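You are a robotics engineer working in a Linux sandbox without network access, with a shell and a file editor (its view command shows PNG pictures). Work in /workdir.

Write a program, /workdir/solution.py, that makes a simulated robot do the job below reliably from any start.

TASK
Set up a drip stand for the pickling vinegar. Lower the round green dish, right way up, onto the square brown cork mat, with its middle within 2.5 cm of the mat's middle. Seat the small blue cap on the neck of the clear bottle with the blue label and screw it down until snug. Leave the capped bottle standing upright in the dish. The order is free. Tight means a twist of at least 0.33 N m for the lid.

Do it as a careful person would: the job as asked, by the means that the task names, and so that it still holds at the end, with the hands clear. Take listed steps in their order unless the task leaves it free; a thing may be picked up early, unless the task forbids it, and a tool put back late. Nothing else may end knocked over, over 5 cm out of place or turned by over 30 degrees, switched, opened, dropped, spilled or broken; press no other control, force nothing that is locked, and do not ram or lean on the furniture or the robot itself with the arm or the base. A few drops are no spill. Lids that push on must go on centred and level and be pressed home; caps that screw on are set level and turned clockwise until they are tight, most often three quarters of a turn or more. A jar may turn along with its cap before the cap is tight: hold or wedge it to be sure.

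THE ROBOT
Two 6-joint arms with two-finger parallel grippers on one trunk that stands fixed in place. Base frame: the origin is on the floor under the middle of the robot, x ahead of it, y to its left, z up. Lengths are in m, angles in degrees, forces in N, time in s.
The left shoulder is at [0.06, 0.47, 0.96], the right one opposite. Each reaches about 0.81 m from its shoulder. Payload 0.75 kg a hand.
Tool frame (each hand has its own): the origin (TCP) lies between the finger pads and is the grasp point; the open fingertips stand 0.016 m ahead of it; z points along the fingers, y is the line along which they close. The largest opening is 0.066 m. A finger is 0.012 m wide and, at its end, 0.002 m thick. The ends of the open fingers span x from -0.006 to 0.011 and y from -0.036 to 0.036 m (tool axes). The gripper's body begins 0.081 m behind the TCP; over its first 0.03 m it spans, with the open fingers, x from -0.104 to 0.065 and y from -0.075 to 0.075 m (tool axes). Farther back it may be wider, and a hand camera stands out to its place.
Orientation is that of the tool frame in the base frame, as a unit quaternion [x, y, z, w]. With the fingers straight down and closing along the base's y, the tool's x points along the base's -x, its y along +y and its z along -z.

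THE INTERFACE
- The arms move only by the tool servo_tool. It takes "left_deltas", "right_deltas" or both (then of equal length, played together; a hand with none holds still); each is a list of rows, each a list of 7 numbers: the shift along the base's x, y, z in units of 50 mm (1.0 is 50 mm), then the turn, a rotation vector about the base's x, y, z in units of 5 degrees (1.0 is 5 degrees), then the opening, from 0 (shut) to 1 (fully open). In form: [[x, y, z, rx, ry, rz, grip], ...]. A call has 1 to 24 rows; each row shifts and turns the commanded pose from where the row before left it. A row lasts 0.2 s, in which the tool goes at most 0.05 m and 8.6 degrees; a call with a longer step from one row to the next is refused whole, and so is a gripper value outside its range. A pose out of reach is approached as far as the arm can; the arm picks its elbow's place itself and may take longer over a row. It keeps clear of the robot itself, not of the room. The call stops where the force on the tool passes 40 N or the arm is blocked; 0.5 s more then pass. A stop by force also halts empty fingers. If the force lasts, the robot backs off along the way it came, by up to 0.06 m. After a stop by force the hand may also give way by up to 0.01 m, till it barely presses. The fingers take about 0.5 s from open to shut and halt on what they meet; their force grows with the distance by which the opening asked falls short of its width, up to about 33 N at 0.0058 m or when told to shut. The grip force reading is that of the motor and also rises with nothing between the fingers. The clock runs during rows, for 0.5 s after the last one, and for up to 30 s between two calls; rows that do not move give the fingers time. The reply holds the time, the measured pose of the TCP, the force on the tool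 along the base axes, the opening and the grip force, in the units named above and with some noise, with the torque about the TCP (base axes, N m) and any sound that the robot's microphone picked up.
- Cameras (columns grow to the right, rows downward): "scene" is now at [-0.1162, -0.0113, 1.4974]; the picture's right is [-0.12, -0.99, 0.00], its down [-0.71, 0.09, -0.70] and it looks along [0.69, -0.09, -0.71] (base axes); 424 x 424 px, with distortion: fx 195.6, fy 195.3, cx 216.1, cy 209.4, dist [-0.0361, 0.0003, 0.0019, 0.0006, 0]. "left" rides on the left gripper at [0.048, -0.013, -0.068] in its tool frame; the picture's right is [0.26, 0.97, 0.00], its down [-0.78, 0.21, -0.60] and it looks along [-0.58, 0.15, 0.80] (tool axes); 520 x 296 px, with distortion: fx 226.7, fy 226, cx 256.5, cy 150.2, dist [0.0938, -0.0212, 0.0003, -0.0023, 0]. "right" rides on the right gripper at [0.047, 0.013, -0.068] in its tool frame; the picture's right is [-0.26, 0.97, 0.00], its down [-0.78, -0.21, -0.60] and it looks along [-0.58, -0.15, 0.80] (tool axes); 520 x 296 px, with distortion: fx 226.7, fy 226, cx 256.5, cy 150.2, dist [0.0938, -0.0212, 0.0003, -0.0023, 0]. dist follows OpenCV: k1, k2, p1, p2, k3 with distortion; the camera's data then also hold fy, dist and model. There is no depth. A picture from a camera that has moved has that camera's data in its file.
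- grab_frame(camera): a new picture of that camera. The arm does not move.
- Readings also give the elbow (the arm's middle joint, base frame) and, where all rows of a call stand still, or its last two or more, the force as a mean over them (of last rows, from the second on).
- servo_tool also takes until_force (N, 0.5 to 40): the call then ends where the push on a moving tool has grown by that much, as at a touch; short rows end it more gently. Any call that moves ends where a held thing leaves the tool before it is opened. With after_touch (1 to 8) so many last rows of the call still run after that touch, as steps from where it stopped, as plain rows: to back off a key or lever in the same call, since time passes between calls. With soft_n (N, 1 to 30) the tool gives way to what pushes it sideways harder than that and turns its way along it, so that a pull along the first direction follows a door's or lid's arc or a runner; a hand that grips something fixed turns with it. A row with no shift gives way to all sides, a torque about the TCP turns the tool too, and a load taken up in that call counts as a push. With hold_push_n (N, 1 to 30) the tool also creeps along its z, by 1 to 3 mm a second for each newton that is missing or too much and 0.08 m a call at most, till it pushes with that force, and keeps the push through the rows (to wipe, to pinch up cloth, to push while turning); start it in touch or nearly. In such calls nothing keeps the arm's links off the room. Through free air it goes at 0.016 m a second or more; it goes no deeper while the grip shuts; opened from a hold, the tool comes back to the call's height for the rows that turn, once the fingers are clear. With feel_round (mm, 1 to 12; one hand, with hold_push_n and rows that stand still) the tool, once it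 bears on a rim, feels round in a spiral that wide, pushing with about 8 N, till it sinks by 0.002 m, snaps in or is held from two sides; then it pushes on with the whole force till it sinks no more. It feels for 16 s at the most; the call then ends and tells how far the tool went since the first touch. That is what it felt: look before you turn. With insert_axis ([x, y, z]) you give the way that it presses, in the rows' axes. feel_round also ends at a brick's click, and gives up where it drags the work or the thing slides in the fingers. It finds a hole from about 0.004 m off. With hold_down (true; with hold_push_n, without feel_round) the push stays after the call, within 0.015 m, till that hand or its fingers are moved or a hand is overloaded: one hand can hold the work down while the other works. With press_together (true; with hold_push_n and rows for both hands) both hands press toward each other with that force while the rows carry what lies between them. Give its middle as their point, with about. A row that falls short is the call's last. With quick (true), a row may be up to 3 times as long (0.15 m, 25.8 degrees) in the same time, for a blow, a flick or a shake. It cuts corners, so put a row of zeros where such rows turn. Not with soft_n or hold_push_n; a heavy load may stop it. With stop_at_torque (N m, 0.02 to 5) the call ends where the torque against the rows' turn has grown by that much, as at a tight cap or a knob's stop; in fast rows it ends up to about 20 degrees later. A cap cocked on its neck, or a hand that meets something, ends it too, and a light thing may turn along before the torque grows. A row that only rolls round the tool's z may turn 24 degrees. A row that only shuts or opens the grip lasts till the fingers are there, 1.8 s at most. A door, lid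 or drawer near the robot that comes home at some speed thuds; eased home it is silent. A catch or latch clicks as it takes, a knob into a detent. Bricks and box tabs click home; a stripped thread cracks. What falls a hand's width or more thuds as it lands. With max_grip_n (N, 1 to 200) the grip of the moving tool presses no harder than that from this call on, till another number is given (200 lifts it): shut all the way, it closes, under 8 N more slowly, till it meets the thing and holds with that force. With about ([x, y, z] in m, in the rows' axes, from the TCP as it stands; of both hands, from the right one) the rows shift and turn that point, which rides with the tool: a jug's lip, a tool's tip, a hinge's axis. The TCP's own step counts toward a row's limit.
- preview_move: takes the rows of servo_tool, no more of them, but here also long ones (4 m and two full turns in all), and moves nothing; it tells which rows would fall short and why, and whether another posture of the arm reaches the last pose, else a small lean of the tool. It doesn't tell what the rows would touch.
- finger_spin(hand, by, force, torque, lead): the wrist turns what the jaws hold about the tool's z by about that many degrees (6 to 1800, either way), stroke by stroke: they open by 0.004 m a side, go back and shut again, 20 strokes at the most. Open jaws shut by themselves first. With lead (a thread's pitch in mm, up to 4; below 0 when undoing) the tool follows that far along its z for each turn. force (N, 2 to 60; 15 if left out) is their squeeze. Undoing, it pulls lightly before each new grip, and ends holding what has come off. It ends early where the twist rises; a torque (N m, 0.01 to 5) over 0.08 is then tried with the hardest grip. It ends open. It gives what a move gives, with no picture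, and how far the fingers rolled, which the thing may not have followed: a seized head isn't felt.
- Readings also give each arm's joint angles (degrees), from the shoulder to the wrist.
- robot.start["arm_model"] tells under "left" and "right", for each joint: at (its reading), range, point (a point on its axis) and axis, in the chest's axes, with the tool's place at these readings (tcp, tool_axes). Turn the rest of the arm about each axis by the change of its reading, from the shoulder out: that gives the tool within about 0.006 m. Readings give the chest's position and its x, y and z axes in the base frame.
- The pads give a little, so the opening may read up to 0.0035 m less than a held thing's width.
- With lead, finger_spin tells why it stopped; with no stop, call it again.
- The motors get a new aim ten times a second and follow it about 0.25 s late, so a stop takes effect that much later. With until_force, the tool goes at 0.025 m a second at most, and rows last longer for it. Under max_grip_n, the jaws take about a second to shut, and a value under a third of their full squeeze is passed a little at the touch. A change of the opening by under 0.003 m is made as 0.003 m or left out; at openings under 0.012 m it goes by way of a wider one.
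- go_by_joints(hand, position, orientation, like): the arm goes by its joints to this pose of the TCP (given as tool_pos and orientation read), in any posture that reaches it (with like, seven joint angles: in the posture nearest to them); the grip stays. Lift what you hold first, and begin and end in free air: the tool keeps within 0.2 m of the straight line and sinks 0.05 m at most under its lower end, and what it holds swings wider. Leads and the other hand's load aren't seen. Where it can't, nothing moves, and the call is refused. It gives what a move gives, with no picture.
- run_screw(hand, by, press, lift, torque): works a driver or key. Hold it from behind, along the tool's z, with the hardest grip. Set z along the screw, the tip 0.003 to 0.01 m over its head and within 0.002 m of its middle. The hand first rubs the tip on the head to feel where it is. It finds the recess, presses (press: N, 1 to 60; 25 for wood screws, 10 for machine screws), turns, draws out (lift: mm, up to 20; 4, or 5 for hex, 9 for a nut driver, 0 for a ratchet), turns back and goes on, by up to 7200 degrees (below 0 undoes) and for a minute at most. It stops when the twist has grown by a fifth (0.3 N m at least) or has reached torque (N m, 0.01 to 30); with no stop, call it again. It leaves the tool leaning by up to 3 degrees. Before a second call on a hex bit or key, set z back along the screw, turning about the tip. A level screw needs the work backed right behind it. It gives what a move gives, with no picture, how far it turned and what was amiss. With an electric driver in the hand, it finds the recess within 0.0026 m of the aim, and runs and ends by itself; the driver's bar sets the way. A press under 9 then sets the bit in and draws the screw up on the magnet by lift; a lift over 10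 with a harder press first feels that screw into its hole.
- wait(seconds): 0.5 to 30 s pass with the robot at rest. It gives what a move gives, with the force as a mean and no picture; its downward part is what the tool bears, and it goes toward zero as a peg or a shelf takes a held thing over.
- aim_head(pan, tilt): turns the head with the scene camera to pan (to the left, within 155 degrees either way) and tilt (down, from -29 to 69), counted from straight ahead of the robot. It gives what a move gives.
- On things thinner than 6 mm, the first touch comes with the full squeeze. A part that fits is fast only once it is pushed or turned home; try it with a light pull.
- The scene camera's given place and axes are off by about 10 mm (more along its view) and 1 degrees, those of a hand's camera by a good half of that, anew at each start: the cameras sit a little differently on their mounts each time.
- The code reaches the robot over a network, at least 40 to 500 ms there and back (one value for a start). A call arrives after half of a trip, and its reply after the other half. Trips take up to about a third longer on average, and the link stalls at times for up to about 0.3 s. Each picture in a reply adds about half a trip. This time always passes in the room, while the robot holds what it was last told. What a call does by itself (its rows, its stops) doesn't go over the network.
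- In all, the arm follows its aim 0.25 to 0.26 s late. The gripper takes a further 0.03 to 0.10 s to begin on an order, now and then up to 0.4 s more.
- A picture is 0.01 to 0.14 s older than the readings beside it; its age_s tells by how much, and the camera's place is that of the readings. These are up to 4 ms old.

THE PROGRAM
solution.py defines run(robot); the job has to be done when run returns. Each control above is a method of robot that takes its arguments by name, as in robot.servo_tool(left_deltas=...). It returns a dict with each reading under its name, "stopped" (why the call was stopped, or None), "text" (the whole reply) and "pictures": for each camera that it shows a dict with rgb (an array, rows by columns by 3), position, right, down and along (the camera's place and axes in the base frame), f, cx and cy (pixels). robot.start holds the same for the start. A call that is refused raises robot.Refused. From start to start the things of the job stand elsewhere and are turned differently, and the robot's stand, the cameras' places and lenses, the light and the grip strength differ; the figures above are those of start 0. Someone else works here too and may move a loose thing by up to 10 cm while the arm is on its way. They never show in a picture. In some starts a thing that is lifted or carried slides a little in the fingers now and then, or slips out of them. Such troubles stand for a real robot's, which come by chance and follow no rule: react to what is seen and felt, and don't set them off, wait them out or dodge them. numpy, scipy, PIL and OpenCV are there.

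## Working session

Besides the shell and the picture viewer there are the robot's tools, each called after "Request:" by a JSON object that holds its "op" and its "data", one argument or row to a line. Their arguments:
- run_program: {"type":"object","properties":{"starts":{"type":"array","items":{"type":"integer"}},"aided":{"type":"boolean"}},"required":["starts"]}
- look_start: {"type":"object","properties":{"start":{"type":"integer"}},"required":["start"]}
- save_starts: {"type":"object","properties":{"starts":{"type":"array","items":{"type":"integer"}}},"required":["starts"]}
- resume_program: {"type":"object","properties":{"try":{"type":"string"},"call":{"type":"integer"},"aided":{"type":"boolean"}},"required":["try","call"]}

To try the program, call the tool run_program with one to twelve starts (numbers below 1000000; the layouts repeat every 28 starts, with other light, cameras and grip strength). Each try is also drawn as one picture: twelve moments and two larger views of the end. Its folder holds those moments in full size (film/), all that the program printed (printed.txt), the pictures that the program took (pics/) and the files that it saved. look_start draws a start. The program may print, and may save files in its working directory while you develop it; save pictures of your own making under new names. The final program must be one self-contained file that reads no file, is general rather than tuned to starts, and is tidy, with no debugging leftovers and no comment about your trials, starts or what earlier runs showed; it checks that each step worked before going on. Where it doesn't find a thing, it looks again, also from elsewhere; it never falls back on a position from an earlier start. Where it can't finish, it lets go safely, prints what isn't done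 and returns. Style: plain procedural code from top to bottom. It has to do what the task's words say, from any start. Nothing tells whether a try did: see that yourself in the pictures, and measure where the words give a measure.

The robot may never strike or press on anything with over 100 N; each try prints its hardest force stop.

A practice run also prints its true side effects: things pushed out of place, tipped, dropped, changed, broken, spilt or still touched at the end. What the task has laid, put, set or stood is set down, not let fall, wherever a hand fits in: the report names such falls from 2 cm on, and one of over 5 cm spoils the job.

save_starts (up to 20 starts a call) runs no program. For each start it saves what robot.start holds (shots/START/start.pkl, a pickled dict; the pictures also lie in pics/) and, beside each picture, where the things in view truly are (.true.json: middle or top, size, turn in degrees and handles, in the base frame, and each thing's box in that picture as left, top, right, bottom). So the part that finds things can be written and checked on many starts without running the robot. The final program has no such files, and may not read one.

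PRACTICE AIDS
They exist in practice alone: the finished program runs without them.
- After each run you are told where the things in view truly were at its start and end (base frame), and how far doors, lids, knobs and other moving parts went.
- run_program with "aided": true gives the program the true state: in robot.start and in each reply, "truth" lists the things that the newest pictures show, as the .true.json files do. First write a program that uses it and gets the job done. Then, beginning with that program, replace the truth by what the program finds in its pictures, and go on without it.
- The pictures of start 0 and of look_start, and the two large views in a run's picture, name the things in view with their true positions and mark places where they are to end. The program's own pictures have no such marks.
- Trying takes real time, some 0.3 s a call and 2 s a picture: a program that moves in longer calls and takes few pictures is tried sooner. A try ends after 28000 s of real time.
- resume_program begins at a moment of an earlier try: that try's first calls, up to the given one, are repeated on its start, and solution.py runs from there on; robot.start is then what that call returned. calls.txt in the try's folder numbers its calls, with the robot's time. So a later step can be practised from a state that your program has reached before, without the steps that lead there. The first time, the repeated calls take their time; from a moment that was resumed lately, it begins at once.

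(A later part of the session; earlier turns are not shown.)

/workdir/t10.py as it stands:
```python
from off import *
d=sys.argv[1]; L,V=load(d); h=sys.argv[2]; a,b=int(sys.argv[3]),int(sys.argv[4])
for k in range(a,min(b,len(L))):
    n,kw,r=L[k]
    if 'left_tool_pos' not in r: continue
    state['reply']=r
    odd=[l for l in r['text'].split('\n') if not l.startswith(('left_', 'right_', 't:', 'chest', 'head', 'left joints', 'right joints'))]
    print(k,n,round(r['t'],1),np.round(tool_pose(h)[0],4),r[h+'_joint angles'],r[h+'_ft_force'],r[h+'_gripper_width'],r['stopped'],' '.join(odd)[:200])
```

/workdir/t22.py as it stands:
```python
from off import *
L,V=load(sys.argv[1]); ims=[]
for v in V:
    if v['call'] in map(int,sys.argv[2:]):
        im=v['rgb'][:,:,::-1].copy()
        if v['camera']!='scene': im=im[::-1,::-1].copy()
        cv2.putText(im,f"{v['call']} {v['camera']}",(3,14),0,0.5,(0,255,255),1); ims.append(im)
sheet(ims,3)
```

```bash
cd /workdir && for s in 15 23; do grep -E 'slide ring|SETBACK in carry|set_down|grasp left bottle|see open bottle' runs/028_start$s/notes.txt | head -22 | cut -c1-130; done; python3 t10.py runs/028_start23 left 47 58 | cut -c1-130; grep -A30 'take_bottle left capped' runs/028_start23/notes.txt | cut -c1-130 | tail -22; python3 t22.py runs/028_start23 49 51 91 93
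```

```text
[30] see open bottle scene [0.407  0.1363 0.91  ] fit 0.60 err [2.  6.3] tilt 0 foot 0.91
[33] see open bottle scene [0.407  0.1363 0.91  ] fit 0.61 err [2.  6.3] tilt 0 foot 0.91
[36] see open bottle scene [0.407  0.1363 0.91  ] fit 0.59 err [2.  6.3] tilt 0 foot 0.91
[54]    slide ring 0.0 fit 0.44 rise 0 true 1027 0
[56]    slide ring -0.4 fit 0.43 rise 4 true 1031 1
[58]    slide ring 34.4 fit 0.37 rise 29 true 1027 0
[58] !! SETBACK in carry_bottle the bottle has slid in the left hand
[58] > set_down left
[73] see open bottle scene [0.408  0.1337 0.91  ] fit 0.49 err [0.  7.7] tilt 0 foot 0.91
[76] see open bottle scene [0.408  0.1337 0.91  ] fit 0.49 err [0.  7.7] tilt 0 foot 0.91
[79] see open bottle scene [0.408  0.1323 0.91  ] fit 0.47 err [0.  6.3] tilt 0 foot 0.91
[93]    slide ring 0.0 fit 0.45 rise 0 true 1027 0
[95]    slide ring -0.7 fit 0.46 rise 2 true 1027 1
[97]    slide ring -1.1 fit 0.48 rise 15 true 1041 3
[99]    slide ring -0.7 fit 0.54 rise 24 true 1049 4
[101]    slide ring -0.4 fit 0.54 rise 18 true 1044 4
[103]    slide ring -4.2 fit 0.55 rise 20 true 1042 5
[105]    slide ring -3.8 fit 0.57 rise 15 true 1037 5
[106] > set_down left
[119] see open bottle scene [0.3007 0.1617 0.91  ] fit 0.45 err [-0.3  5.7] tilt 0 foot 0.91
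[144] see open bottle scene [0.3003 0.1623 0.91  ] fit 0.49 err [-0.7  6.3] tilt 0 foot 0.91
[147] see open bottle scene [0.3    0.1627 0.91  ] fit 0.46 err [-1.   6.7] tilt 0 foot 0.91
[30] see open bottle scene [0.4817 0.2213 0.91  ] fit 0.56 err [-4.3  1.3] tilt 0 foot 0.91
[33] see open bottle scene [0.483 0.22  0.91 ] fit 0.56 err [-3. -0.] tilt 0 foot 0.91
[36] see open bottle scene [0.4827 0.2203 0.91  ] fit 0.58 err [-3.3  0.3] tilt 0 foot 0.91
[47]    slide ring 0.0 fit 0.54 rise 0 true 1027 0
[49]    slide ring -0.0 fit 0.45 rise 1 true 1027 1
[51]    slide ring -0.0 fit 0.22 rise 24 true 1027 1
[51] !! SETBACK in carry_bottle the bottle is no longer to be seen in the left hand
[51] > set_down left
[69] see open bottle scene [0.486  0.2177 0.91  ] fit 0.41 err [-3.  -1.3] tilt 0 foot 0.91
[72] see open bottle scene [0.486  0.2177 0.91  ] fit 0.46 err [-3.  -1.3] tilt 0 foot 0.91
[75] see open bottle scene [0.4857 0.218  0.91  ] fit 0.42 err [-3.3 -1. ] tilt 0 foot 0.91
[89]    slide ring 0.0 fit 0.53 rise 0 true 1027 0
[91]    slide ring -0.2 fit 0.44 rise 0 true 1027 1
[93]    slide ring 36.2 fit 0.25 rise 29 true 1027 1
[93] !! SETBACK in carry_bottle the bottle has slid in the left hand
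[93] > set_down left
[107] see open bottle scene [0.4893 0.2167 0.91  ] fit 0.61 err [-3.7  1.7] tilt 0 foot 0.91
[110] see open bottle scene [0.4897 0.2163 0.91  ] fit 0.58 err [-3.3  1.3] tilt 0 foot 0.91
[113] see open bottle scene [0.4897 0.2163 0.91  ] fit 0.60 err [-3.3  1.3] tilt 0 foot 0.91
[124]    slide ring 0.0 fit 0.54 rise 0 true 1027 0
[126]    slide ring -0.7 fit 0.47 rise 1 true 1027 1
[128]    slide ring -0.7 fit 0.46 rise 13 true 1040 1
48 servo_tool 65.8 [0.4824 0.2197 1.1134] [31.3, -1.8, 0.0, 127.5, -0.1, -45.0, 0.3] [3.3, -1.3, -15.5] 0.0247 None 
50 servo_tool 66.9 [0.4782 0.2223 1.1363] [31.3, -4.0, 0.0, 126.9, -0.1, -44.7, 0.2] [1.6, -0.1, -9.2] 0.0257 None 
52 servo_tool 68.2 [0.4761 0.224  1.1386] [31.3, -3.9, 0.0, 127.6, 0.1, -47.1, 0.2] [2.3, 0.2, 8.0] 0.0257 None 
53 servo_tool 69.3 [0.476  0.2239 1.1384] [31.2, -3.9, 0.0, 127.5, -0.5, -47.1, 0.6] [-3.4, 1.4, 5.7] 0.0257 None 
54 servo_tool 70.5 [0.4768 0.2236 1.1385] [31.2, -3.9, 0.0, 127.4, -0.2, -46.6, 0.5] [-2.5, 3.3, 13.0] 0.0257 None 
55 servo_tool 71.2 [0.4769 0.2235 1.1385] [31.3, -3.9, 0.0, 127.3, -0.1, -46.6, 0.4] [-0.3, 0.5, 7.9] 0.0257 None 
56 servo_tool 72.6 [0.4768 0.2235 1.1386] [31.3, -3.9, 0.0, 127.3, -0.1, -46.6, 0.4] [1.4, -0.7, -0.1] 0.0508 None left hand out o
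57 servo_tool 73.8 [0.4682 0.2287 1.1557] [31.3, -7.7, 0.0, 127.6, 0.0, -42.9, 0.3] [10.6, -7.7, -6.0] 0.0508 None 
[312] see capped bottle scene [0.338  0.2143 0.91  ] fit 0.74 err [-7.   1.3] tilt 0 foot 0.91
[314] see capped bottle scene [0.3393 0.2143 0.91  ] fit 0.75 err [-5.7  1.3] tilt 0 foot 0.91
[318] see head left [0.3427 0.2133 0.91  ] fit 0.26 err [-2.3  0.3] tilt 0 foot 0.91
[323] see head left [0.343  0.2137 0.91  ] fit 0.53 err [-2.   0.7] tilt 0 foot 0.91
[323] > grasp left head
[324]    width 0.0247 32.6
[325] see dish scene [0.4184 0.0317 0.916 ] fit 0.65 err [-5.6  1.7] tilt 0 foot 0.916
[325] > carry_bottle
[326]    slide head 0.0 fit 0.51 rise 0 true 1027 0
[328]    slide head 2.9 fit 0.34 rise 20 true 1038 2
[330]    slide head 2.9 fit 0.35 rise 38 true 1056 1
[332]    slide head 1.1 fit 0.37 rise 72 true 1090 2
[334]    slide head 1.6 fit 0.37 rise 75 true 1093 2
[336]    slide head 1.8 fit 0.38 rise 69 true 1087 2
[338]    slide head 1.1 fit 0.37 rise 70 true 1087 2
[340]    slide head 0.9 fit 0.37 rise 68 true 1085 2
[342]    slide head 0.9 fit 0.36 rise 68 true 1086 2
[344]    slide head 0.9 fit 0.38 rise 67 true 1085 2
[345] > set_down left
[362] see mat scene [0.4202 0.0324 0.91  ] fit 0.48 err [-4.8  2.4] tilt 0 foot 0.91
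[363] see dish scene [0.4161 0.0305 0.916 ] fit 0.53 err [-7.9  0.5] tilt 0 foot 0.916
[364] see capped bottle scene [0.4193 0.0473 0.92  ] fit 0.63 err [-2.7  3.3] tilt 0 foot 0.92
```

View /workdir/pics/a.png

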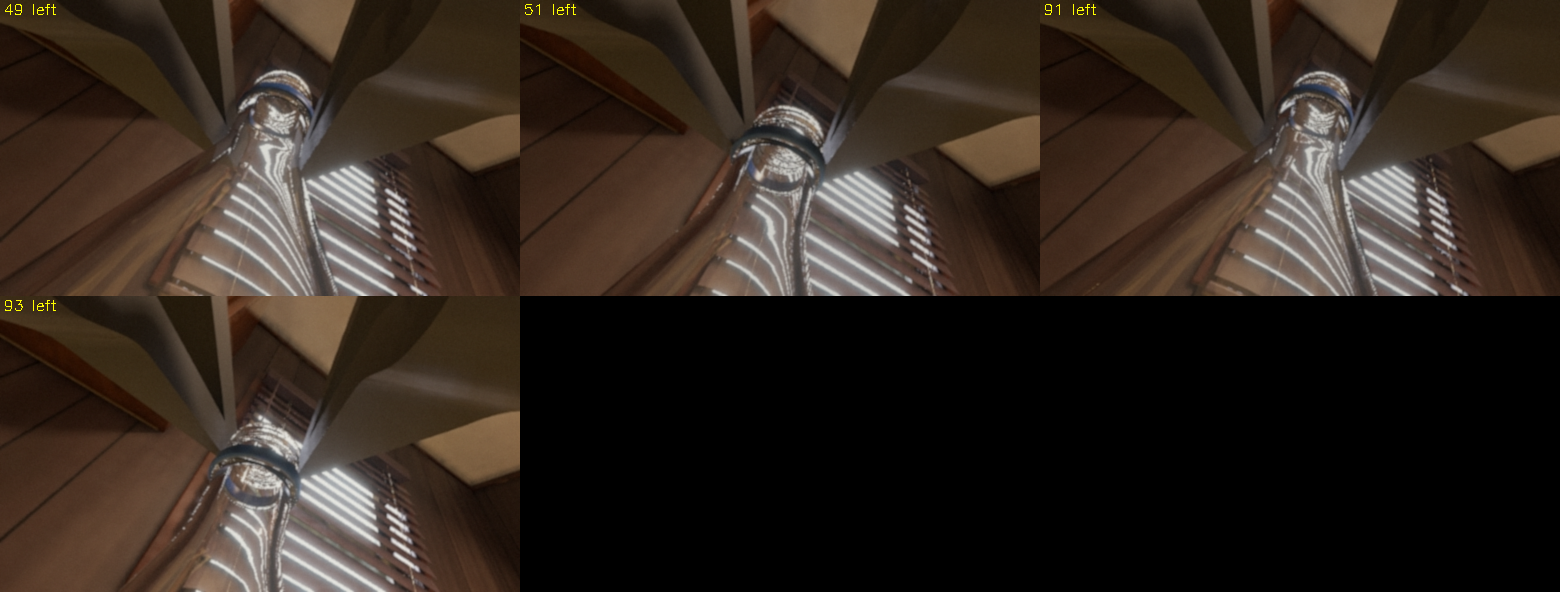

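```bash
cd /workdir && ls && wc -l src/*.py && cat build.sh
```

```text
__pycache__
ba.py
build.sh
dev.py
exp.py
exp1.py
exp2.py
exp3.py
exp4.py
exp5.py
kin.py
lag.pkl
lagdata.py
mkresume.py
mont.py
off.py
old_c_motion.py
pics
plot.py
runs
sheet.py
shots
show.py
solution.py
src
src_old
start0
sub.py
summ.sh
t1.py
t10.py
t11.py
t12.py
t13.py
t14.py
t15.py
t2.py
t20.py
t21.py
t22.py
t23.py
t24.py
t25.py
t26.py
t27.py
t28.py
t29.py
t3.py
t30.py
t31.py
t4.py
t40.py
t41.py
t42.py
t43.py
t44.py
t45.py
t46.py
t47.py
t48.py
t49.py
t5.py
t50.py
t51.py
t52.py
t53.py
t54.py
t55.py
t56.py
t57.py
t58.py
t59.py
t6.py
t60.py
t61.py
t62.py
t7.py
t8.py
t9.py
   35 src/a_head.py
  111 src/b_kin.py
  118 src/c_motion.py
  201 src/d_calib.py
  158 src/e_see.py
  174 src/f_hands.py
   78 src/g_bottle.py
  216 src/h_cap.py
   73 src/i_dish.py
   21 src/x_main.py
   93 src/z_dbg.py
 1278 total
#!/bin/bash
# build.sh [exp file]: dev build; build.sh final: the deliverable
cd /workdir
if [ "$1" = final ]; then cat src/[a-x]_*.py | grep -v '# DEV' > solution.py; 
elif [ -n "$1" ]; then cat src/[a-w]_*.py $1 src/z_dbg.py > solution.py
else cat src/[a-x]_*.py src/z_dbg.py > solution.py; fi
python3 -m py_compile solution.py && echo built
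```

```bash
cd /workdir && cat src/a_head.py src/b_kin.py src/c_motion.py
```

```text
"""Drip stand: screw the cap on the bottle, put the dish on the mat, stand the bottle in the dish.

Lengths are in metres and angles in degrees. Poses are true poses in the base frame:
the arms' readings are corrected by a calibration made on the counter's grain.
"""
import cv2
import numpy as np
from scipy.spatial.transform import Rotation

# The counter and the things of the job.
TOP, TOP_THICK = 0.91, 0.028
MAT_SIDE, MAT_THICK = 0.19, 0.006
DISH_RADIUS, DISH_FOOT, DISH_HEIGHT, DISH_FLOOR = 0.058, 0.045, 0.041, 0.004
CAP_RADIUS, CAP_HEIGHT = 0.0155, 0.017
BOTTLE_RADIUS, BOTTLE_HEIGHT = 0.033, 0.233
RING_RADIUS, RING_HEIGHT = 0.016, 0.2155

# The robot.
HANDS = ("left", "right")
SHOULDER = {"left": np.array([0.06, 0.47, 0.96]), "right": np.array([0.06, -0.47, 0.96])}
CAMERA_ON_HAND = {"left": np.array([0.0475, -0.0126, -0.068]), "right": np.array([0.0475, 0.0126, -0.068])}
JOINTS = [0, 1, 3, 4, 5, 6]
OPENING = 0.066
UP = np.array([0.0, 0.0, 1.0])

TRIES = 6

# What the program knows as it goes.
state = {}


class Setback(Exception):
    """A step did not go as it should."""


# ---------------------------------------------------------------- geometry and kinematics

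def turn(vector):
    """Rotation matrix of a rotation vector in radians."""
    return cv2.Rodrigues(np.asarray(vector, float))[0]


def turn_vector(matrix):
    return Rotation.from_matrix(matrix).as_rotvec()


def skew(v):
    return np.cross(np.eye(3), np.asarray(v)[..., None, :])


def at(xy, z):
    return np.array([xy[0], xy[1], z])


def gap(a, b):
    """Distance of two places, seen from above."""
    return np.linalg.norm(np.asarray(a)[..., :2] - np.asarray(b)[..., :2], axis=-1)


def off_mat(places, mat):
    """How far places lie outside the mat's square; below 0 inside."""
    local = np.abs((places[..., :3] - mat[:3]) @ turn(UP * mat[3] / MAT_SIDE))[..., :2] - MAT_SIDE / 2
    return np.linalg.norm(np.maximum(local, 0.0), axis=-1) + np.minimum(local.max(-1), 0.0)


def off_path(places, start, end):
    """How far places lie from the straight way between two others."""
    return gap(places[..., None, :], np.linspace(start[:2], end[:2], 40)).min(-1)


def heading(hand, place):
    """Level unit vector from the hand's shoulder toward a place."""
    return at(place[:2] - SHOULDER[hand][:2], 0.0) / gap(place, SHOULDER[hand])


def facing(hand, place, pitch, roll=0.0):
    """Tool axes in the arm's own plane: pitch 0 points down, 90 away from the shoulder."""
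    way = heading(hand, place)
    yaw = np.degrees(np.arctan2(way[1], way[0]))
    return Rotation.from_euler("ZYZ", [yaw, 180.0 - pitch, roll], degrees=True).as_matrix()


def forward(hand, joints):
    """Tool place, tool axes and the 6 x 6 Jacobian at these joint angles (radians)."""
    model = state["model"][hand]
    rotation, shift = np.eye(3), at([0.0, 0.0], SHOULDER[hand][2])
    points, axes = [], []
    for j, angle in zip(JOINTS, joints):
        axis = rotation @ model["axis"][j]
        axis /= np.linalg.norm(axis)
        point = rotation @ model["point"][j] + shift
        step = turn(axis * (angle - np.radians(model["at"][j])))
        rotation, shift = step @ rotation, step @ (shift - point) + point
        points.append(point)
        axes.append(axis)
    place = rotation @ model["tcp"] + shift
    tool = rotation @ Rotation.from_matrix(np.transpose(model["tool_axes"])).as_matrix()
    return place, tool, np.vstack([np.cross(axes, place - np.array(points)).T, np.transpose(axes)])


def inverse(hand, place, tool):
    """Joint angles for a pose, elbow up and forearm unrolled; None where it is out of reach."""
    wrist = place - 0.2 * tool[:, 2] - SHOULDER[hand]
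    span = np.linalg.norm(wrist)
    if not 0.15 < span < 0.601:
        return None
    rise, bend = np.arcsin(wrist[2] / span), np.arccos(span / 0.606)
    waist = np.arctan2(wrist[1], wrist[0]) * np.sign(state["model"][hand]["axis"][0][2])
    tilt = rise - bend - np.arctan2(tool[2, 2], tool[:2, 2] @ wrist[:2] / np.linalg.norm(wrist[:2]))
    joints = np.array([waist, 1.37 - rise - bend, 2 * bend + 0.2, 0.0, tilt, 0.0])
    for _ in range(60):
        p, axes, jacobian = forward(hand, joints)
        miss = np.r_[place - p, turn_vector(tool @ axes.T)]
        if np.linalg.norm(miss) < 1e-5:
            limits = np.radians(state["model"][hand]["range"])[JOINTS]
            inside = np.all((joints > limits[:, 0] - 0.08) & (joints < limits[:, 1] + 0.08))
            return joints if inside else None
        step = np.linalg.solve(jacobian.T @ jacobian + 1e-5 * np.eye(6), jacobian.T @ miss)
        joints = joints + step * min(1.0, 0.4 / np.abs(step).max())
    return None


def read_pose(hand):
    reply = state["reply"]
    return np.array(reply[hand + "_tool_pos"]), Rotation.from_quat(reply[hand + "_orientation"]).as_matrix()


def read_joints(hand):
    """The joints' readings, refined by the finer reading of the tool's pose."""
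    joints = np.radians(state["reply"][hand + "_joint angles"])[JOINTS]
    (place, tool), (p, axes, jacobian) = read_pose(hand), forward(hand, joints)
    miss = np.r_[place - p, turn_vector(tool @ axes.T)]
    return joints + np.linalg.solve(jacobian.T @ jacobian + 1e-4 * np.eye(6), jacobian.T @ miss)


def corrected(hand, joints, place, axes):
    """Where a pose that rides on the hand truly is, given the joints' offsets."""
    p0, r0, _ = forward(hand, joints)
    p1, r1, _ = forward(hand, joints + state["offsets"][hand])
    return p1 + r1 @ r0.T @ (place - p0), r1 @ r0.T @ axes


def tool_pose(hand):
    return corrected(hand, read_joints(hand), *read_pose(hand))


# ---------------------------------------------------------------- moving

def call(control, **arguments):
    reply = getattr(state["robot"], control)(**arguments)
    if "left_tool_pos" in reply:
        state["reply"] = reply
    return reply


def width(hand):
    return state["reply"][hand + "_gripper_width"]


def check_holds():
    for hand, held in state["held"].items():
        if held and width(hand) < held["least"]:
            state["held"][hand] = None
            raise Setback(f"the {NAMES[held['thing']]} slipped out of the {hand} hand")


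def posture(hand, place, tool):
    """The joint readings at which the hand truly is at this pose."""
    joints = inverse(hand, place, tool)
    if joints is None:
        raise Setback(f"the {hand} hand cannot reach {np.round(place, 3)}")
    low, high = np.radians(np.array(state["model"][hand]["range"])[JOINTS] + [1.5, -1.5]).T
    return np.clip(joints - state["offsets"][hand], low, high)


def dead_band(joints):
    """How far each joint's command has to lead before its friction lets it follow."""
    return np.radians([0.1, np.clip(0.7 + 0.5 * joints[1], 0.4, 0.95), 0.25, 0.0, 0.15, 0.0])


def between(start, axes, place, tool, step):
    """Poses on the straight way from one pose to another."""
    swivel = turn_vector(tool @ axes.T)
    count = int(max(np.linalg.norm(place - start) / step, np.linalg.norm(swivel) / 0.11)) + 1
    return [(start + (place - start) * k / count, turn(swivel * k / count) @ axes) for k in range(1, count + 1)]


def straight(hand, place, tool, step=0.03):
    """Postures on the straight way from where the hand is to a pose."""
    return [posture(hand, *pose) for pose in between(*tool_pose(hand), place, tool, step)]


def rows_along(hand, path):
    """Rows that take the hand through these postures, each joint led by its dead band."""
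    joints = read_joints(hand)
    place, tool, _ = forward(hand, joints + state["lead"][hand])
    rows = []
    for goal in path:
        state["lead"][hand] = np.sign(goal - joints) * dead_band(goal) * (np.abs(goal - joints) > 4e-4)
        next_place, next_tool, _ = forward(hand, goal + state["lead"][hand])
        row = np.r_[(next_place - place) / 0.05, np.degrees(turn_vector(next_tool @ tool.T)) / 5.0]
        count = int(max(np.linalg.norm(row[:3]) / 0.95, np.linalg.norm(row[3:]) / 1.65)) + 1
        rows += [row / count] * count
        joints, place, tool = goal, next_place, next_tool
    return rows


def send(rows, rest=0, **options):
    """Play each hand's rows and then some still ones; true if no row was cut short."""
    count = max(map(len, rows.values())) + rest
    deltas = {hand + "_deltas": [list(map(float, row)) + [state["grip"][hand]]
                                 for row in (r + [np.zeros(6)] * count)[:count]] for hand, r in rows.items()}
    for first in range(0, count, 24):
        reply = call("servo_tool", **{name: r[first:first + 24] for name, r in deltas.items()}, **options)
        cut_short = reply["stopped"] or "out of reach" in reply["text"]
        if cut_short or "hold_push_n" in options:
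            state["lead"].update({hand: np.zeros(6) for hand in rows})
        check_holds()
        if cut_short:
            return False
    return True


def follow(paths, rest=0, **options):
    return send({hand: rows_along(hand, path) for hand, path in paths.items()}, rest, **options)


def swing(hand, place, tool):
    """Go by evenly turning joints, which takes the wrist smoothly through its straight posture."""
    goal = posture(hand, place, tool)
    for _ in range(3):
        start = read_joints(hand)
        count = int(np.degrees(np.abs(goal - start).max()) / 4.0) + 1
        if follow({hand: np.linspace(start, goal, count + 1)[1:]}):
            return
    raise Setback(f"the {hand} arm is stuck")


def move(hand, place, tool, stride=0.03, step=0.015):
    """Go straight in short calls, each of which makes up for the lag of the one before."""
    size = max(1, round(stride / step))
    for _ in range(3):
        path = straight(hand, place, tool, step)
        if all(follow({hand: path[first:first + size]}) for first in range(0, len(path), size)):
            return
    raise Setback(f"the {hand} hand is held up on its way")


def settle(hand, place, tool, within=0.0012, tries=8):
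    """Correct the hand till it is at the pose, and ease the joints."""
    goal = posture(hand, place, tool)
    for _ in range(tries):
        here, axes = tool_pose(hand)
        if np.linalg.norm(np.r_[place - here, 0.05 * turn_vector(tool @ axes.T)]) < within:
            break
        follow({hand: [goal]})
    follow({hand: [read_joints(hand)]})


def set_grip(hand, opening):
    state["grip"][hand] = float(np.clip(opening / OPENING, 0.0, 1.0))
    send({hand: []}, rest=3)
```

```bash
cd /workdir && cat src/d_calib.py src/e_see.py
```

```text
# ---------------------------------------------------------------- cameras and their calibration

CELL = 0.002
GRID = np.stack(np.meshgrid(np.arange(0.18, 0.86, CELL), np.arange(-0.66, 0.72, CELL), [TOP],
                            indexing="ij"), -1)[:, :, 0]
CAMERAS = ("left", "right", "scene")


def modelled_pose(view):
    """The camera's place and axes: as given, with the joints' and the mount's offsets put in."""
    place, axes = view["given"]
    if view["camera"] in HANDS:
        place, axes = corrected(view["camera"], view["joints"], place, axes)
    mount = state["mounts"][view["camera"]]
    return place + axes @ mount[:3], axes @ turn(mount[3:])


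def as_view(camera, picture):
    axes = Rotation.from_matrix(np.column_stack([picture["right"], picture["down"], picture["along"]])).as_matrix()
    place, joints = np.array(picture["position"]), None
    if camera in HANDS:
        tool_place, tool = read_pose(camera)
        place, joints = tool_place + tool @ CAMERA_ON_HAND[camera], read_joints(camera)
    view = {"camera": camera, "rgb": np.ascontiguousarray(picture["rgb"]), "given": (place, axes), "joints": joints,
            "focal": np.array([picture["f"], picture.get("fy", picture["f"])]),
            "centre": np.array([picture["cx"], picture["cy"]]),
            "dist": np.array(picture.get("dist", np.zeros(5)), float)}
    view["place"], view["axes"] = modelled_pose(view)
    return view


def look(camera):
    return as_view(camera, call("grab_frame", camera=camera)["pictures"][camera])


def project(view, points):
    """Pixels (column, row) of points; far outside the picture for those it cannot show."""
    local = (points - view["place"]) @ view["axes"]
    depth = np.maximum(local[..., 2], 1e-6)
    x, y = local[..., 0] / depth, local[..., 1] / depth
    unseen = x * x + y * y > 3.0
    x, y = np.where(unseen, 0.0, x), np.where(unseen, 0.0, y)
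    k1, k2, p1, p2, k3 = view["dist"]
    r2 = x * x + y * y
    gain = 1 + r2 * (k1 + r2 * (k2 + r2 * k3))
    pixels = np.stack([x * gain + 2 * p1 * x * y + p2 * (r2 + 2 * x * x),
                       y * gain + 2 * p2 * x * y + p1 * (r2 + 2 * y * y)], -1)
    return np.where(unseen[..., None], -1e4, pixels * view["focal"] + view["centre"])


def sample(image, pixels, outside=0.0):
    """The image's values at an array of pixels of any shape."""
    flat = pixels.reshape(-1, 2).astype(np.float32)
    padded = np.zeros((len(flat) // 1024 + 1, 1024, 2), np.float32)
    padded.reshape(-1, 2)[:len(flat)] = flat
    values = cv2.remap(image, padded, None, cv2.INTER_LINEAR, borderValue=[outside] * 4)
    return values.reshape(-1, *image.shape[2:])[:len(flat)].reshape(pixels.shape[:-1] + image.shape[2:])


def blur(image, sigma):
    return cv2.GaussianBlur(image, (0, 0), sigma)


def grain_from_above(view):
    """The counter's grain redrawn from above with even contrast, and where it is usable."""
    red, green, blue = np.moveaxis(blur(view["rgb"].astype(np.float32), 2.0) + 1.0, -1, 0)
    stone = (red > 60) & (green > 0.6 * red) & (green < 1.08 * red) & (blue < 1.05 * red)
    stone = cv2.erode(stone.astype(np.float32), np.ones((5, 5), np.uint8))
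    pixels = project(view, GRID)
    footprint = ((GRID - view["place"]) ** 2).sum(-1) / (view["place"][2] - TOP) / view["focal"][0]
    usable = ((sample(stone, pixels) > 0.9) & (footprint < 0.011)).astype(np.float32)
    grey = sample(blur(np.log(view["rgb"].astype(np.float32).mean(2) + 10.0), 0.5), pixels) * usable
    grain = usable * (blur(grey, 1.0) / (blur(usable, 1.0) + 1e-4) - blur(grey, 3.5) / (blur(usable, 3.5) + 1e-4))
    return grain / np.sqrt(blur(grain * grain, 5.0) / (blur(usable, 5.0) + 1e-3) + 1e-5), usable


def match_grain(first, second, reach, half=12):
    """Rays of two views, each in its camera's axes, that meet the same spots of the counter."""
    (a, usable_a), (b, usable_b) = first["grain"], second["grain"]
    size = 2 * half + 1
    good = (cv2.blur(usable_a, (size, size)) > 0.9) & (cv2.blur(usable_b, (size, size)) > (0.9 if reach < 6 else 0.5))
    b = cv2.copyMakeBorder(b, reach, reach, reach, reach, cv2.BORDER_CONSTANT, value=0)
    found = []
    for i, j in np.argwhere(good[half:-half:half, half:-half:half]) * half:
        score = cv2.matchTemplate(b[i:i + size + 2 * reach, j:j + size + 2 * reach],
                                  a[i:i + size, j:j + size], cv2.TM_CCORR) / size ** 2
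        r, c = np.unravel_index(score.argmax(), score.shape)
        if score[r, c] > 0.3 and min(r, c) > 0 and max(r, c) < 2 * reach:
            dr, dc = [0.5 * (s[0] - s[2]) / (s[0] - 2 * s[1] + s[2] - 1e-9)
                      for s in (score[r - 1:r + 2, c], score[r, c - 1:c + 2])]
            found.append([i, j, i + r + dr - reach, j + c + dc - reach])
    if len(found) < 10:
        return None
    cells = np.array(found, float) + half
    _, agree = cv2.findHomography(cells[:, :2], cells[:, 2:], cv2.RANSAC, 1.5 if reach > 5 else 1.0)
    if agree is None or agree.sum() < min(16, max(10, 0.5 * len(cells))):
        return None
    rays = []
    for view, spots in ((first, cells[agree.ravel() > 0, :2]), (second, cells[agree.ravel() > 0, 2:])):
        local = (GRID[0, 0] + np.c_[spots * CELL, np.zeros(len(spots))] - view["place"]) @ view["axes"]
        rays.append(local / local[:, 2:])
    return rays


def transfer_error(first, second, rays_a, rays_b):
    """Pixel errors of matches carried over the counter, with their Jacobian in both poses."""
    way = rays_a @ first["axes"].T
    way *= ((TOP - first["place"][2]) / way[:, 2])[:, None]
    slide = np.eye(3) - (way / way[:, 2:])[:, :, None] * UP
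    back = first["place"] + way - second["place"]
    local = back @ second["axes"]
    rays = local / local[:, 2:]
    lens = (np.eye(3)[:2] - rays[:, :2, None] * UP) / local[:, 2, None, None] @ second["axes"].T
    jacobian = np.concatenate([lens @ slide, -lens @ slide @ skew(way), -lens, lens @ skew(back)], 2)
    return (rays - rays_b)[:, :2] * second["focal"][0], jacobian * second["focal"][0]


def adjust(views, matches):
    """Fit the views' poses, the joints' offsets and the cameras' mounts to the matches."""
    hand_spread = np.r_[np.radians([1.2, 0.4, 0.6, 3.0, 2.0, 3.0]), [0.005] * 3, np.radians([0.4] * 3)]
    spread = np.r_[hand_spread, hand_spread, [1e-6] * 6, [0.008] * 3, np.radians([0.8] * 3)]
    size = 36 + 6 * len(views)
    for sweep in range(7):
        known = np.concatenate([np.r_[state["offsets"][c], state["mounts"][c]] for c in CAMERAS])
        normal, slope = np.zeros((size, size)), np.zeros(size)
        normal[:36, :36], slope[:36] = np.diag(spread ** -2.0), known * spread ** -2.0
        for i, view in enumerate(views):
            camera = view["camera"]
            place, axes = modelled_pose(view)
            jacobian = np.zeros((6, 18))
            if camera in HANDS:
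                tool, _, arm = forward(camera, view["joints"] + state["offsets"][camera])
                jacobian[:, :6] = -np.vstack([arm[:3] - skew(place - tool) @ arm[3:], arm[3:]])
            jacobian[:3, 6:9] = jacobian[3:, 9:12] = -axes
            jacobian[:, 12:] = np.eye(6)
            miss = np.r_[view["place"] - place, turn_vector(view["axes"] @ axes.T)]
            weight = np.repeat([0.0005, np.radians(0.06)], 3) ** -2.0
            weight /= 1.0 + miss ** 2 @ weight / 30.0
            index = np.r_[12 * CAMERAS.index(camera) + np.arange(12), 36 + 6 * i + np.arange(6)]
            normal[np.ix_(index, index)] += jacobian.T * weight @ jacobian
            slope[index] += jacobian.T * weight @ miss
        for i, j, rays_i, rays_j in matches:
            miss, jacobian = transfer_error(views[i], views[j], rays_i, rays_j)
            error = np.linalg.norm(miss, axis=1) / 0.4
            weight = 0.4 ** -2.0 / (1.0 + (error / 3.0 if sweep < 3 else error ** 2 / 2.0))
            index = 36 + np.r_[6 * i + np.arange(6), 6 * j + np.arange(6)]
            normal[np.ix_(index, index)] += np.einsum("n,nka,nkb->ab", weight, jacobian, jacobian)
            slope[index] += np.einsum("n,nka,nk->a", weight, jacobian, miss)
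        change = -np.linalg.solve(normal, slope)
        for camera, values in zip(CAMERAS, (known + change[:36]).reshape(3, 12)):
            state["offsets"][camera], state["mounts"][camera] = values[:6], values[6:]
        for view, values in zip(views, change[36:].reshape(-1, 6)):
            view["place"], view["axes"] = view["place"] + values[:3], turn(values[3:]) @ view["axes"]


def fit_views(views):
    """Calibrate on these views; returns how many of each camera's views could be tied in."""
    for reach in (32, 10, 3, 3):
        for view in views:
            view["grain"] = grain_from_above(view)
        pairs = set()
        for i, view in enumerate(views):
            shared = [np.vdot(view["grain"][1], other["grain"][1]) * (other is not view) for other in views]
            for j in np.argsort(shared)[-5:]:
                pairs.add(tuple(sorted((i, j), key=lambda k: (views[k]["place"][2], k))))
        matches = [(i, j, *rays) for i, j in sorted(pairs)
                   if i != j and (rays := match_grain(views[i], views[j], reach))]
        adjust(views, matches)
    tied = {k for match in matches for k in match[:2]}
    return {camera: sum(views[k]["camera"] == camera for k in tied) for camera in CAMERAS}


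def calibrate():
    """Photograph the counter from several postures, high over the things, and fit the errors."""
    state.update(offsets={camera: np.zeros(6) for camera in CAMERAS}, mounts={camera: np.zeros(6) for camera in CAMERAS})
    views = [as_view(camera, picture) for camera, picture in state["reply"]["pictures"].items()]
    for x, y, z, pitch, roll in ((0.41, 0.47, 1.10, 0, 70), (0.41, 0.47, 1.10, 0, -70), (0.40, 0.47, 1.11, 45, 0),
                                 (0.30, 0.40, 1.22, 15, 50), (0.44, 0.22, 1.23, 30, 30), (0.42, 0.22, 1.23, 20, -40),
                                 (0.33, 0.30, 1.21, 3, 0), (0.30, 0.47, 1.20, 0, 0)):
        goals = {}
        for hand, side in zip(HANDS, (1.0, -1.0)):
            place = np.array([x, side * y, z])
            goals[hand] = straight(hand, place, facing(hand, place, pitch, side * roll))
        follow(goals, rest=4)
        views += [look(hand) for hand in HANDS]
    views.append(look("scene"))
    tied = fit_views(views)
    if min(tied["left"], tied["right"]) < 5 or not tied["scene"]:
        raise Setback("the cameras could not be calibrated on the counter")
    balance_colours(views)


def begin(robot):
    state.clear()
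    state.update(robot=robot, reply=robot.start, model=robot.start["arm_model"],
                 grip={hand: 1.0 for hand in HANDS}, lead={hand: np.zeros(6) for hand in HANDS},
                 held={hand: None for hand in HANDS}, seen={},
                 offsets={camera: np.zeros(6) for camera in CAMERAS},
                 mounts={camera: np.zeros(6) for camera in CAMERAS})


# ---------------------------------------------------------------- finding things in pictures

# For each thing: the colour that marks it and the least score at which it counts as seen.
# The ring is the blue collar under the bottle's thread; the head is the ring with the cap on it.
LOOKS = {"cap": ("blue", 0.36), "dish": ("green", 0.18), "mat": ("cork", 0.3), "ring": ("blue", 0.2),
         "head": ("blue", 0.12), "open bottle": ("pale", 0.33), "capped bottle": ("pale", 0.33)}
NAMES = {"cap": "cap", "dish": "dish", "ring": "bottle", "head": "bottle"}
NECK = {"open bottle": "ring", "capped bottle": "head"}
# Round things as circles (radius, height) whose hull is their outline.
PROFILE = {"cap": np.array([[CAP_RADIUS, 0.0], [CAP_RADIUS, CAP_HEIGHT - 0.0017], [CAP_RADIUS - 0.0017, CAP_HEIGHT]]),
           "head": np.array([[RING_RADIUS, RING_HEIGHT - 0.0025], [CAP_RADIUS, BOTTLE_HEIGHT + 0.003]]),
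           "dish": np.array([[DISH_FOOT, 0.0], [DISH_RADIUS, DISH_HEIGHT]])}


def unit(v):
    return v / (np.linalg.norm(v, axis=-1, keepdims=True) + 1e-9)


def ramp(values, low, high):
    return np.clip((values - low) / (high - low), 0.0, 1.0)


def colours(view):
    """Maps, from 0 to 1, of the colours that matter; the counter's own colour is their reference."""
    if "colours" not in view:
        balanced = view["rgb"].astype(np.float32) * state["balance"][view["camera"]]
        red, green, blue = np.moveaxis(np.log(balanced + 8.0), -1, 0)
        cool, fresh = blue - red, green - red
        near = view["camera"] in HANDS
        view["colours"] = {"blue": ramp(blue - green, -0.15, 0.25) if near else ramp(cool, -0.7, 0.6),
                           "pale": ramp(blue - green, -0.5, 0.0),
                           "green": ramp(fresh, -0.2, 0.08) * ramp(green - blue, -0.1, 0.05),
                           "cork": ramp(blur(fresh, 0.8), -0.25, -0.33) * ramp(fresh, -0.6, -0.45),
                           "stone": ramp(fresh, -0.5, -0.35) * ramp(cool, -0.2, -0.35)}
    return view["colours"]


def mean_colour(view, colour, points):
    return sample(colours(view)[colour], project(view, points)).mean(-1)


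def outline(thing, view, poses):
    """Points of the thing's outline as this view would show it, and the outward directions there."""
    feet = poses[:, None, :3]
    if thing == "mat":
        angles = poses[:, 3:] / MAT_SIDE + np.repeat(np.arange(4) * np.pi / 2, 8)
        outward = np.stack([np.cos(angles), np.sin(angles), 0 * angles], -1)
        along = np.cross(UP, outward) * np.tile(np.linspace(-0.85, 0.85, 8), 4)[:, None]
        return feet + (outward + along) * MAT_SIDE / 2 + UP * MAT_THICK, outward
    height = RING_HEIGHT if thing == "ring" else PROFILE[thing][:, 1].mean()
    sight = unit(feet + UP * height - view["place"])
    side = unit(np.cross(sight, UP))
    if thing == "ring":
        angles = np.radians(np.linspace(-80, 80, 17))[:, None]
        radial = np.cross(side, UP) * np.cos(angles) + side * np.sin(angles)
        return feet + UP * height + radial * (RING_RADIUS - 0.001), unit(np.cross(np.cross(UP, radial), sight))
    angles = (np.arange(32)[:, None] + 0.5) * np.pi / 16
    outward = side * np.cos(angles) + np.cross(side, sight) * np.sin(angles)
    level = np.linalg.norm(outward[..., :2], axis=-1, keepdims=True)
    circle = PROFILE[thing][np.argmax(level * PROFILE[thing][:, 0] + outward[..., 2:] * PROFILE[thing][:, 1], -1)]
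    radial, ahead = outward * [1, 1, 0] / level, np.cross(UP, side)
    if thing == "head":
        radial -= 2 * ahead * np.maximum((radial * ahead).sum(-1, keepdims=True), 0.0) * (outward[..., 2:] < 0)
    return feet + radial * circle[..., :1] + UP * circle[..., 1:], outward


def label_score(view, poses):
    """How well a label, white and blue with the counter to both sides, fits a bottle standing there."""
    feet = poses[:, None, :3]
    side = unit(np.cross(feet - view["place"], UP))
    halves = []
    for heights in ((0.02, 0.04, 0.06), (0.08, 0.1, 0.12)):
        across, height = (a.reshape(-1, 1) for a in np.meshgrid([-1.0, -0.5, 0.0, 0.5, 1.0], heights))
        inside = feet + UP * height + side * across * BOTTLE_RADIUS * 0.8
        beside = feet + UP * height + side * np.copysign(BOTTLE_RADIUS + 0.004 + 0.012 * np.abs(across), across)
        halves.append(mean_colour(view, "pale", inside) - mean_colour(view, "pale", beside))
    return np.min(halves, 0)


def score(thing, view, poses, step):
    """How well the thing fits the view at each pose (x, y, z of its foot, and for the mat its turn)."""
    part, colour = NECK.get(thing, thing), LOOKS[thing][0]
    points, outward = outline(part, view, poses)
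    pixel = np.linalg.norm(points - view["place"], axis=-1, keepdims=True) / view["focal"][0]
    margin = np.maximum(max(step, 0.0015), 1.5 * pixel)
    if part == "ring":
        shifts = (np.array([-1.0, 1.0]) * max(step / 3, 0.0004), (-0.004 - pixel, 0.004 + pixel))
    else:
        shifts = ((-margin, -0.35 * margin), (0.35 * margin, margin))
    on, off = (np.mean([mean_colour(view, colour, points + outward * shift) for shift in pair], 0) for pair in shifts)
    if thing in NECK:
        return np.minimum(1.3 * (on - off), label_score(view, poses) + 0.3 * (on - off))
    if thing == "cap" and step > 0.002:
        off += mean_colour(view, colour, points + outward * (margin + 0.005))
    return on - off


def footing(thing, places):
    """The height at which a thing stands at these places: on the counter, the mat or the dish's floor."""
    heights, seen = np.full(len(places), TOP), state["seen"]
    if thing != "mat" and "mat" in seen:
        heights += MAT_THICK * (off_mat(places, seen["mat"]) < 0.0)
    if thing not in ("mat", "dish") and "dish" in seen:
        heights += DISH_FLOOR * (gap(places, seen["dish"]) < DISH_FOOT)
    return heights


def search(thing, view, centre, spans, step, pull=0.0):
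    """The best pose on a grid about a centre, refined on ever finer grids, and its score.

    Each span is a direction of the search, as long as the search reaches to either side; where all are level,
    the thing is taken to stand. The pull favours poses near the centre.
    """
    pose, spans = np.r_[centre, 0.0][:4], np.array(spans, float)
    counts = np.ceil(np.linalg.norm(spans, axis=1) / step)
    while step > 0.0002:
        ticks = np.meshgrid(*[np.arange(-n, n + 1) * step for n in counts])
        poses = pose + np.stack(ticks, -1).reshape(-1, len(spans)) @ unit(spans)
        if not spans[:, 2].any():
            poses[:, 2] = footing(thing, poses)
        parts = np.array_split(poses, len(poses) // 4000 + 1)
        scores = np.concatenate([score(thing, view, part, step) for part in parts])
        best = np.argmax(scores - pull * gap(poses, centre))
        pose, step, counts = poses[best], step / 3, [4] * len(spans)
    return pose, scores[best]


def see(thing, view, near=None, reach=0.12):
    """Where the thing stands in this view, near a place or anywhere on the counter; None if unseen."""
    centre, reach, pull = ((0.47, 0.0), (0.26, 0.62), 0.0) if near is None else (near, (reach, reach), 0.5)
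    spans = [[reach[0], 0, 0, 0], [0, reach[1], 0, 0]] + [[0, 0, 0, MAT_SIDE * np.pi / 4]] * (thing == "mat")
    step = {"mat": 0.018, "dish": 0.008, "cap": 0.004}.get(thing, 0.003)
    pose, fit = search(thing, view, at(centre, TOP), spans, step, pull)
    if fit < LOOKS[thing][1]:
        return None
    state["seen"][thing] = pose if thing == "mat" else pose[:3]
    return state["seen"][thing]


def counter_edge(view):
    """The x of the counter's front edge, from the lower border of its stone."""
    places = np.arange(0.15, 0.45, 0.001)
    line = np.stack(np.meshgrid(places, np.linspace(-0.3, 0.3, 60), [TOP - TOP_THICK], indexing="ij"), -1)[:, :, 0]
    behind, before = ([mean_colour(view, "stone", line + [shift, 0.0, 0.0]) for shift in shifts]
                      for shifts in ((0.002, 0.01, 0.03, 0.06), (-0.002, -0.006, -0.015)))
    return places[np.argmax(np.mean(behind, 0) - np.mean(before, 0))]


def balance_colours(views):
    """Gains for each camera's red, green and blue that give the counter its usual colour."""
    state["balance"] = {}
    for camera in CAMERAS:
        stone = np.concatenate([sample(view["rgb"], project(view, GRID[view["grain"][1] > 0]))
                                for view in views if view["camera"] == camera])
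        red_green_blue = np.median(stone, 0)
        state["balance"][camera] = np.float32([1.0, 0.79, 0.485] * red_green_blue[:1] / red_green_blue)
```

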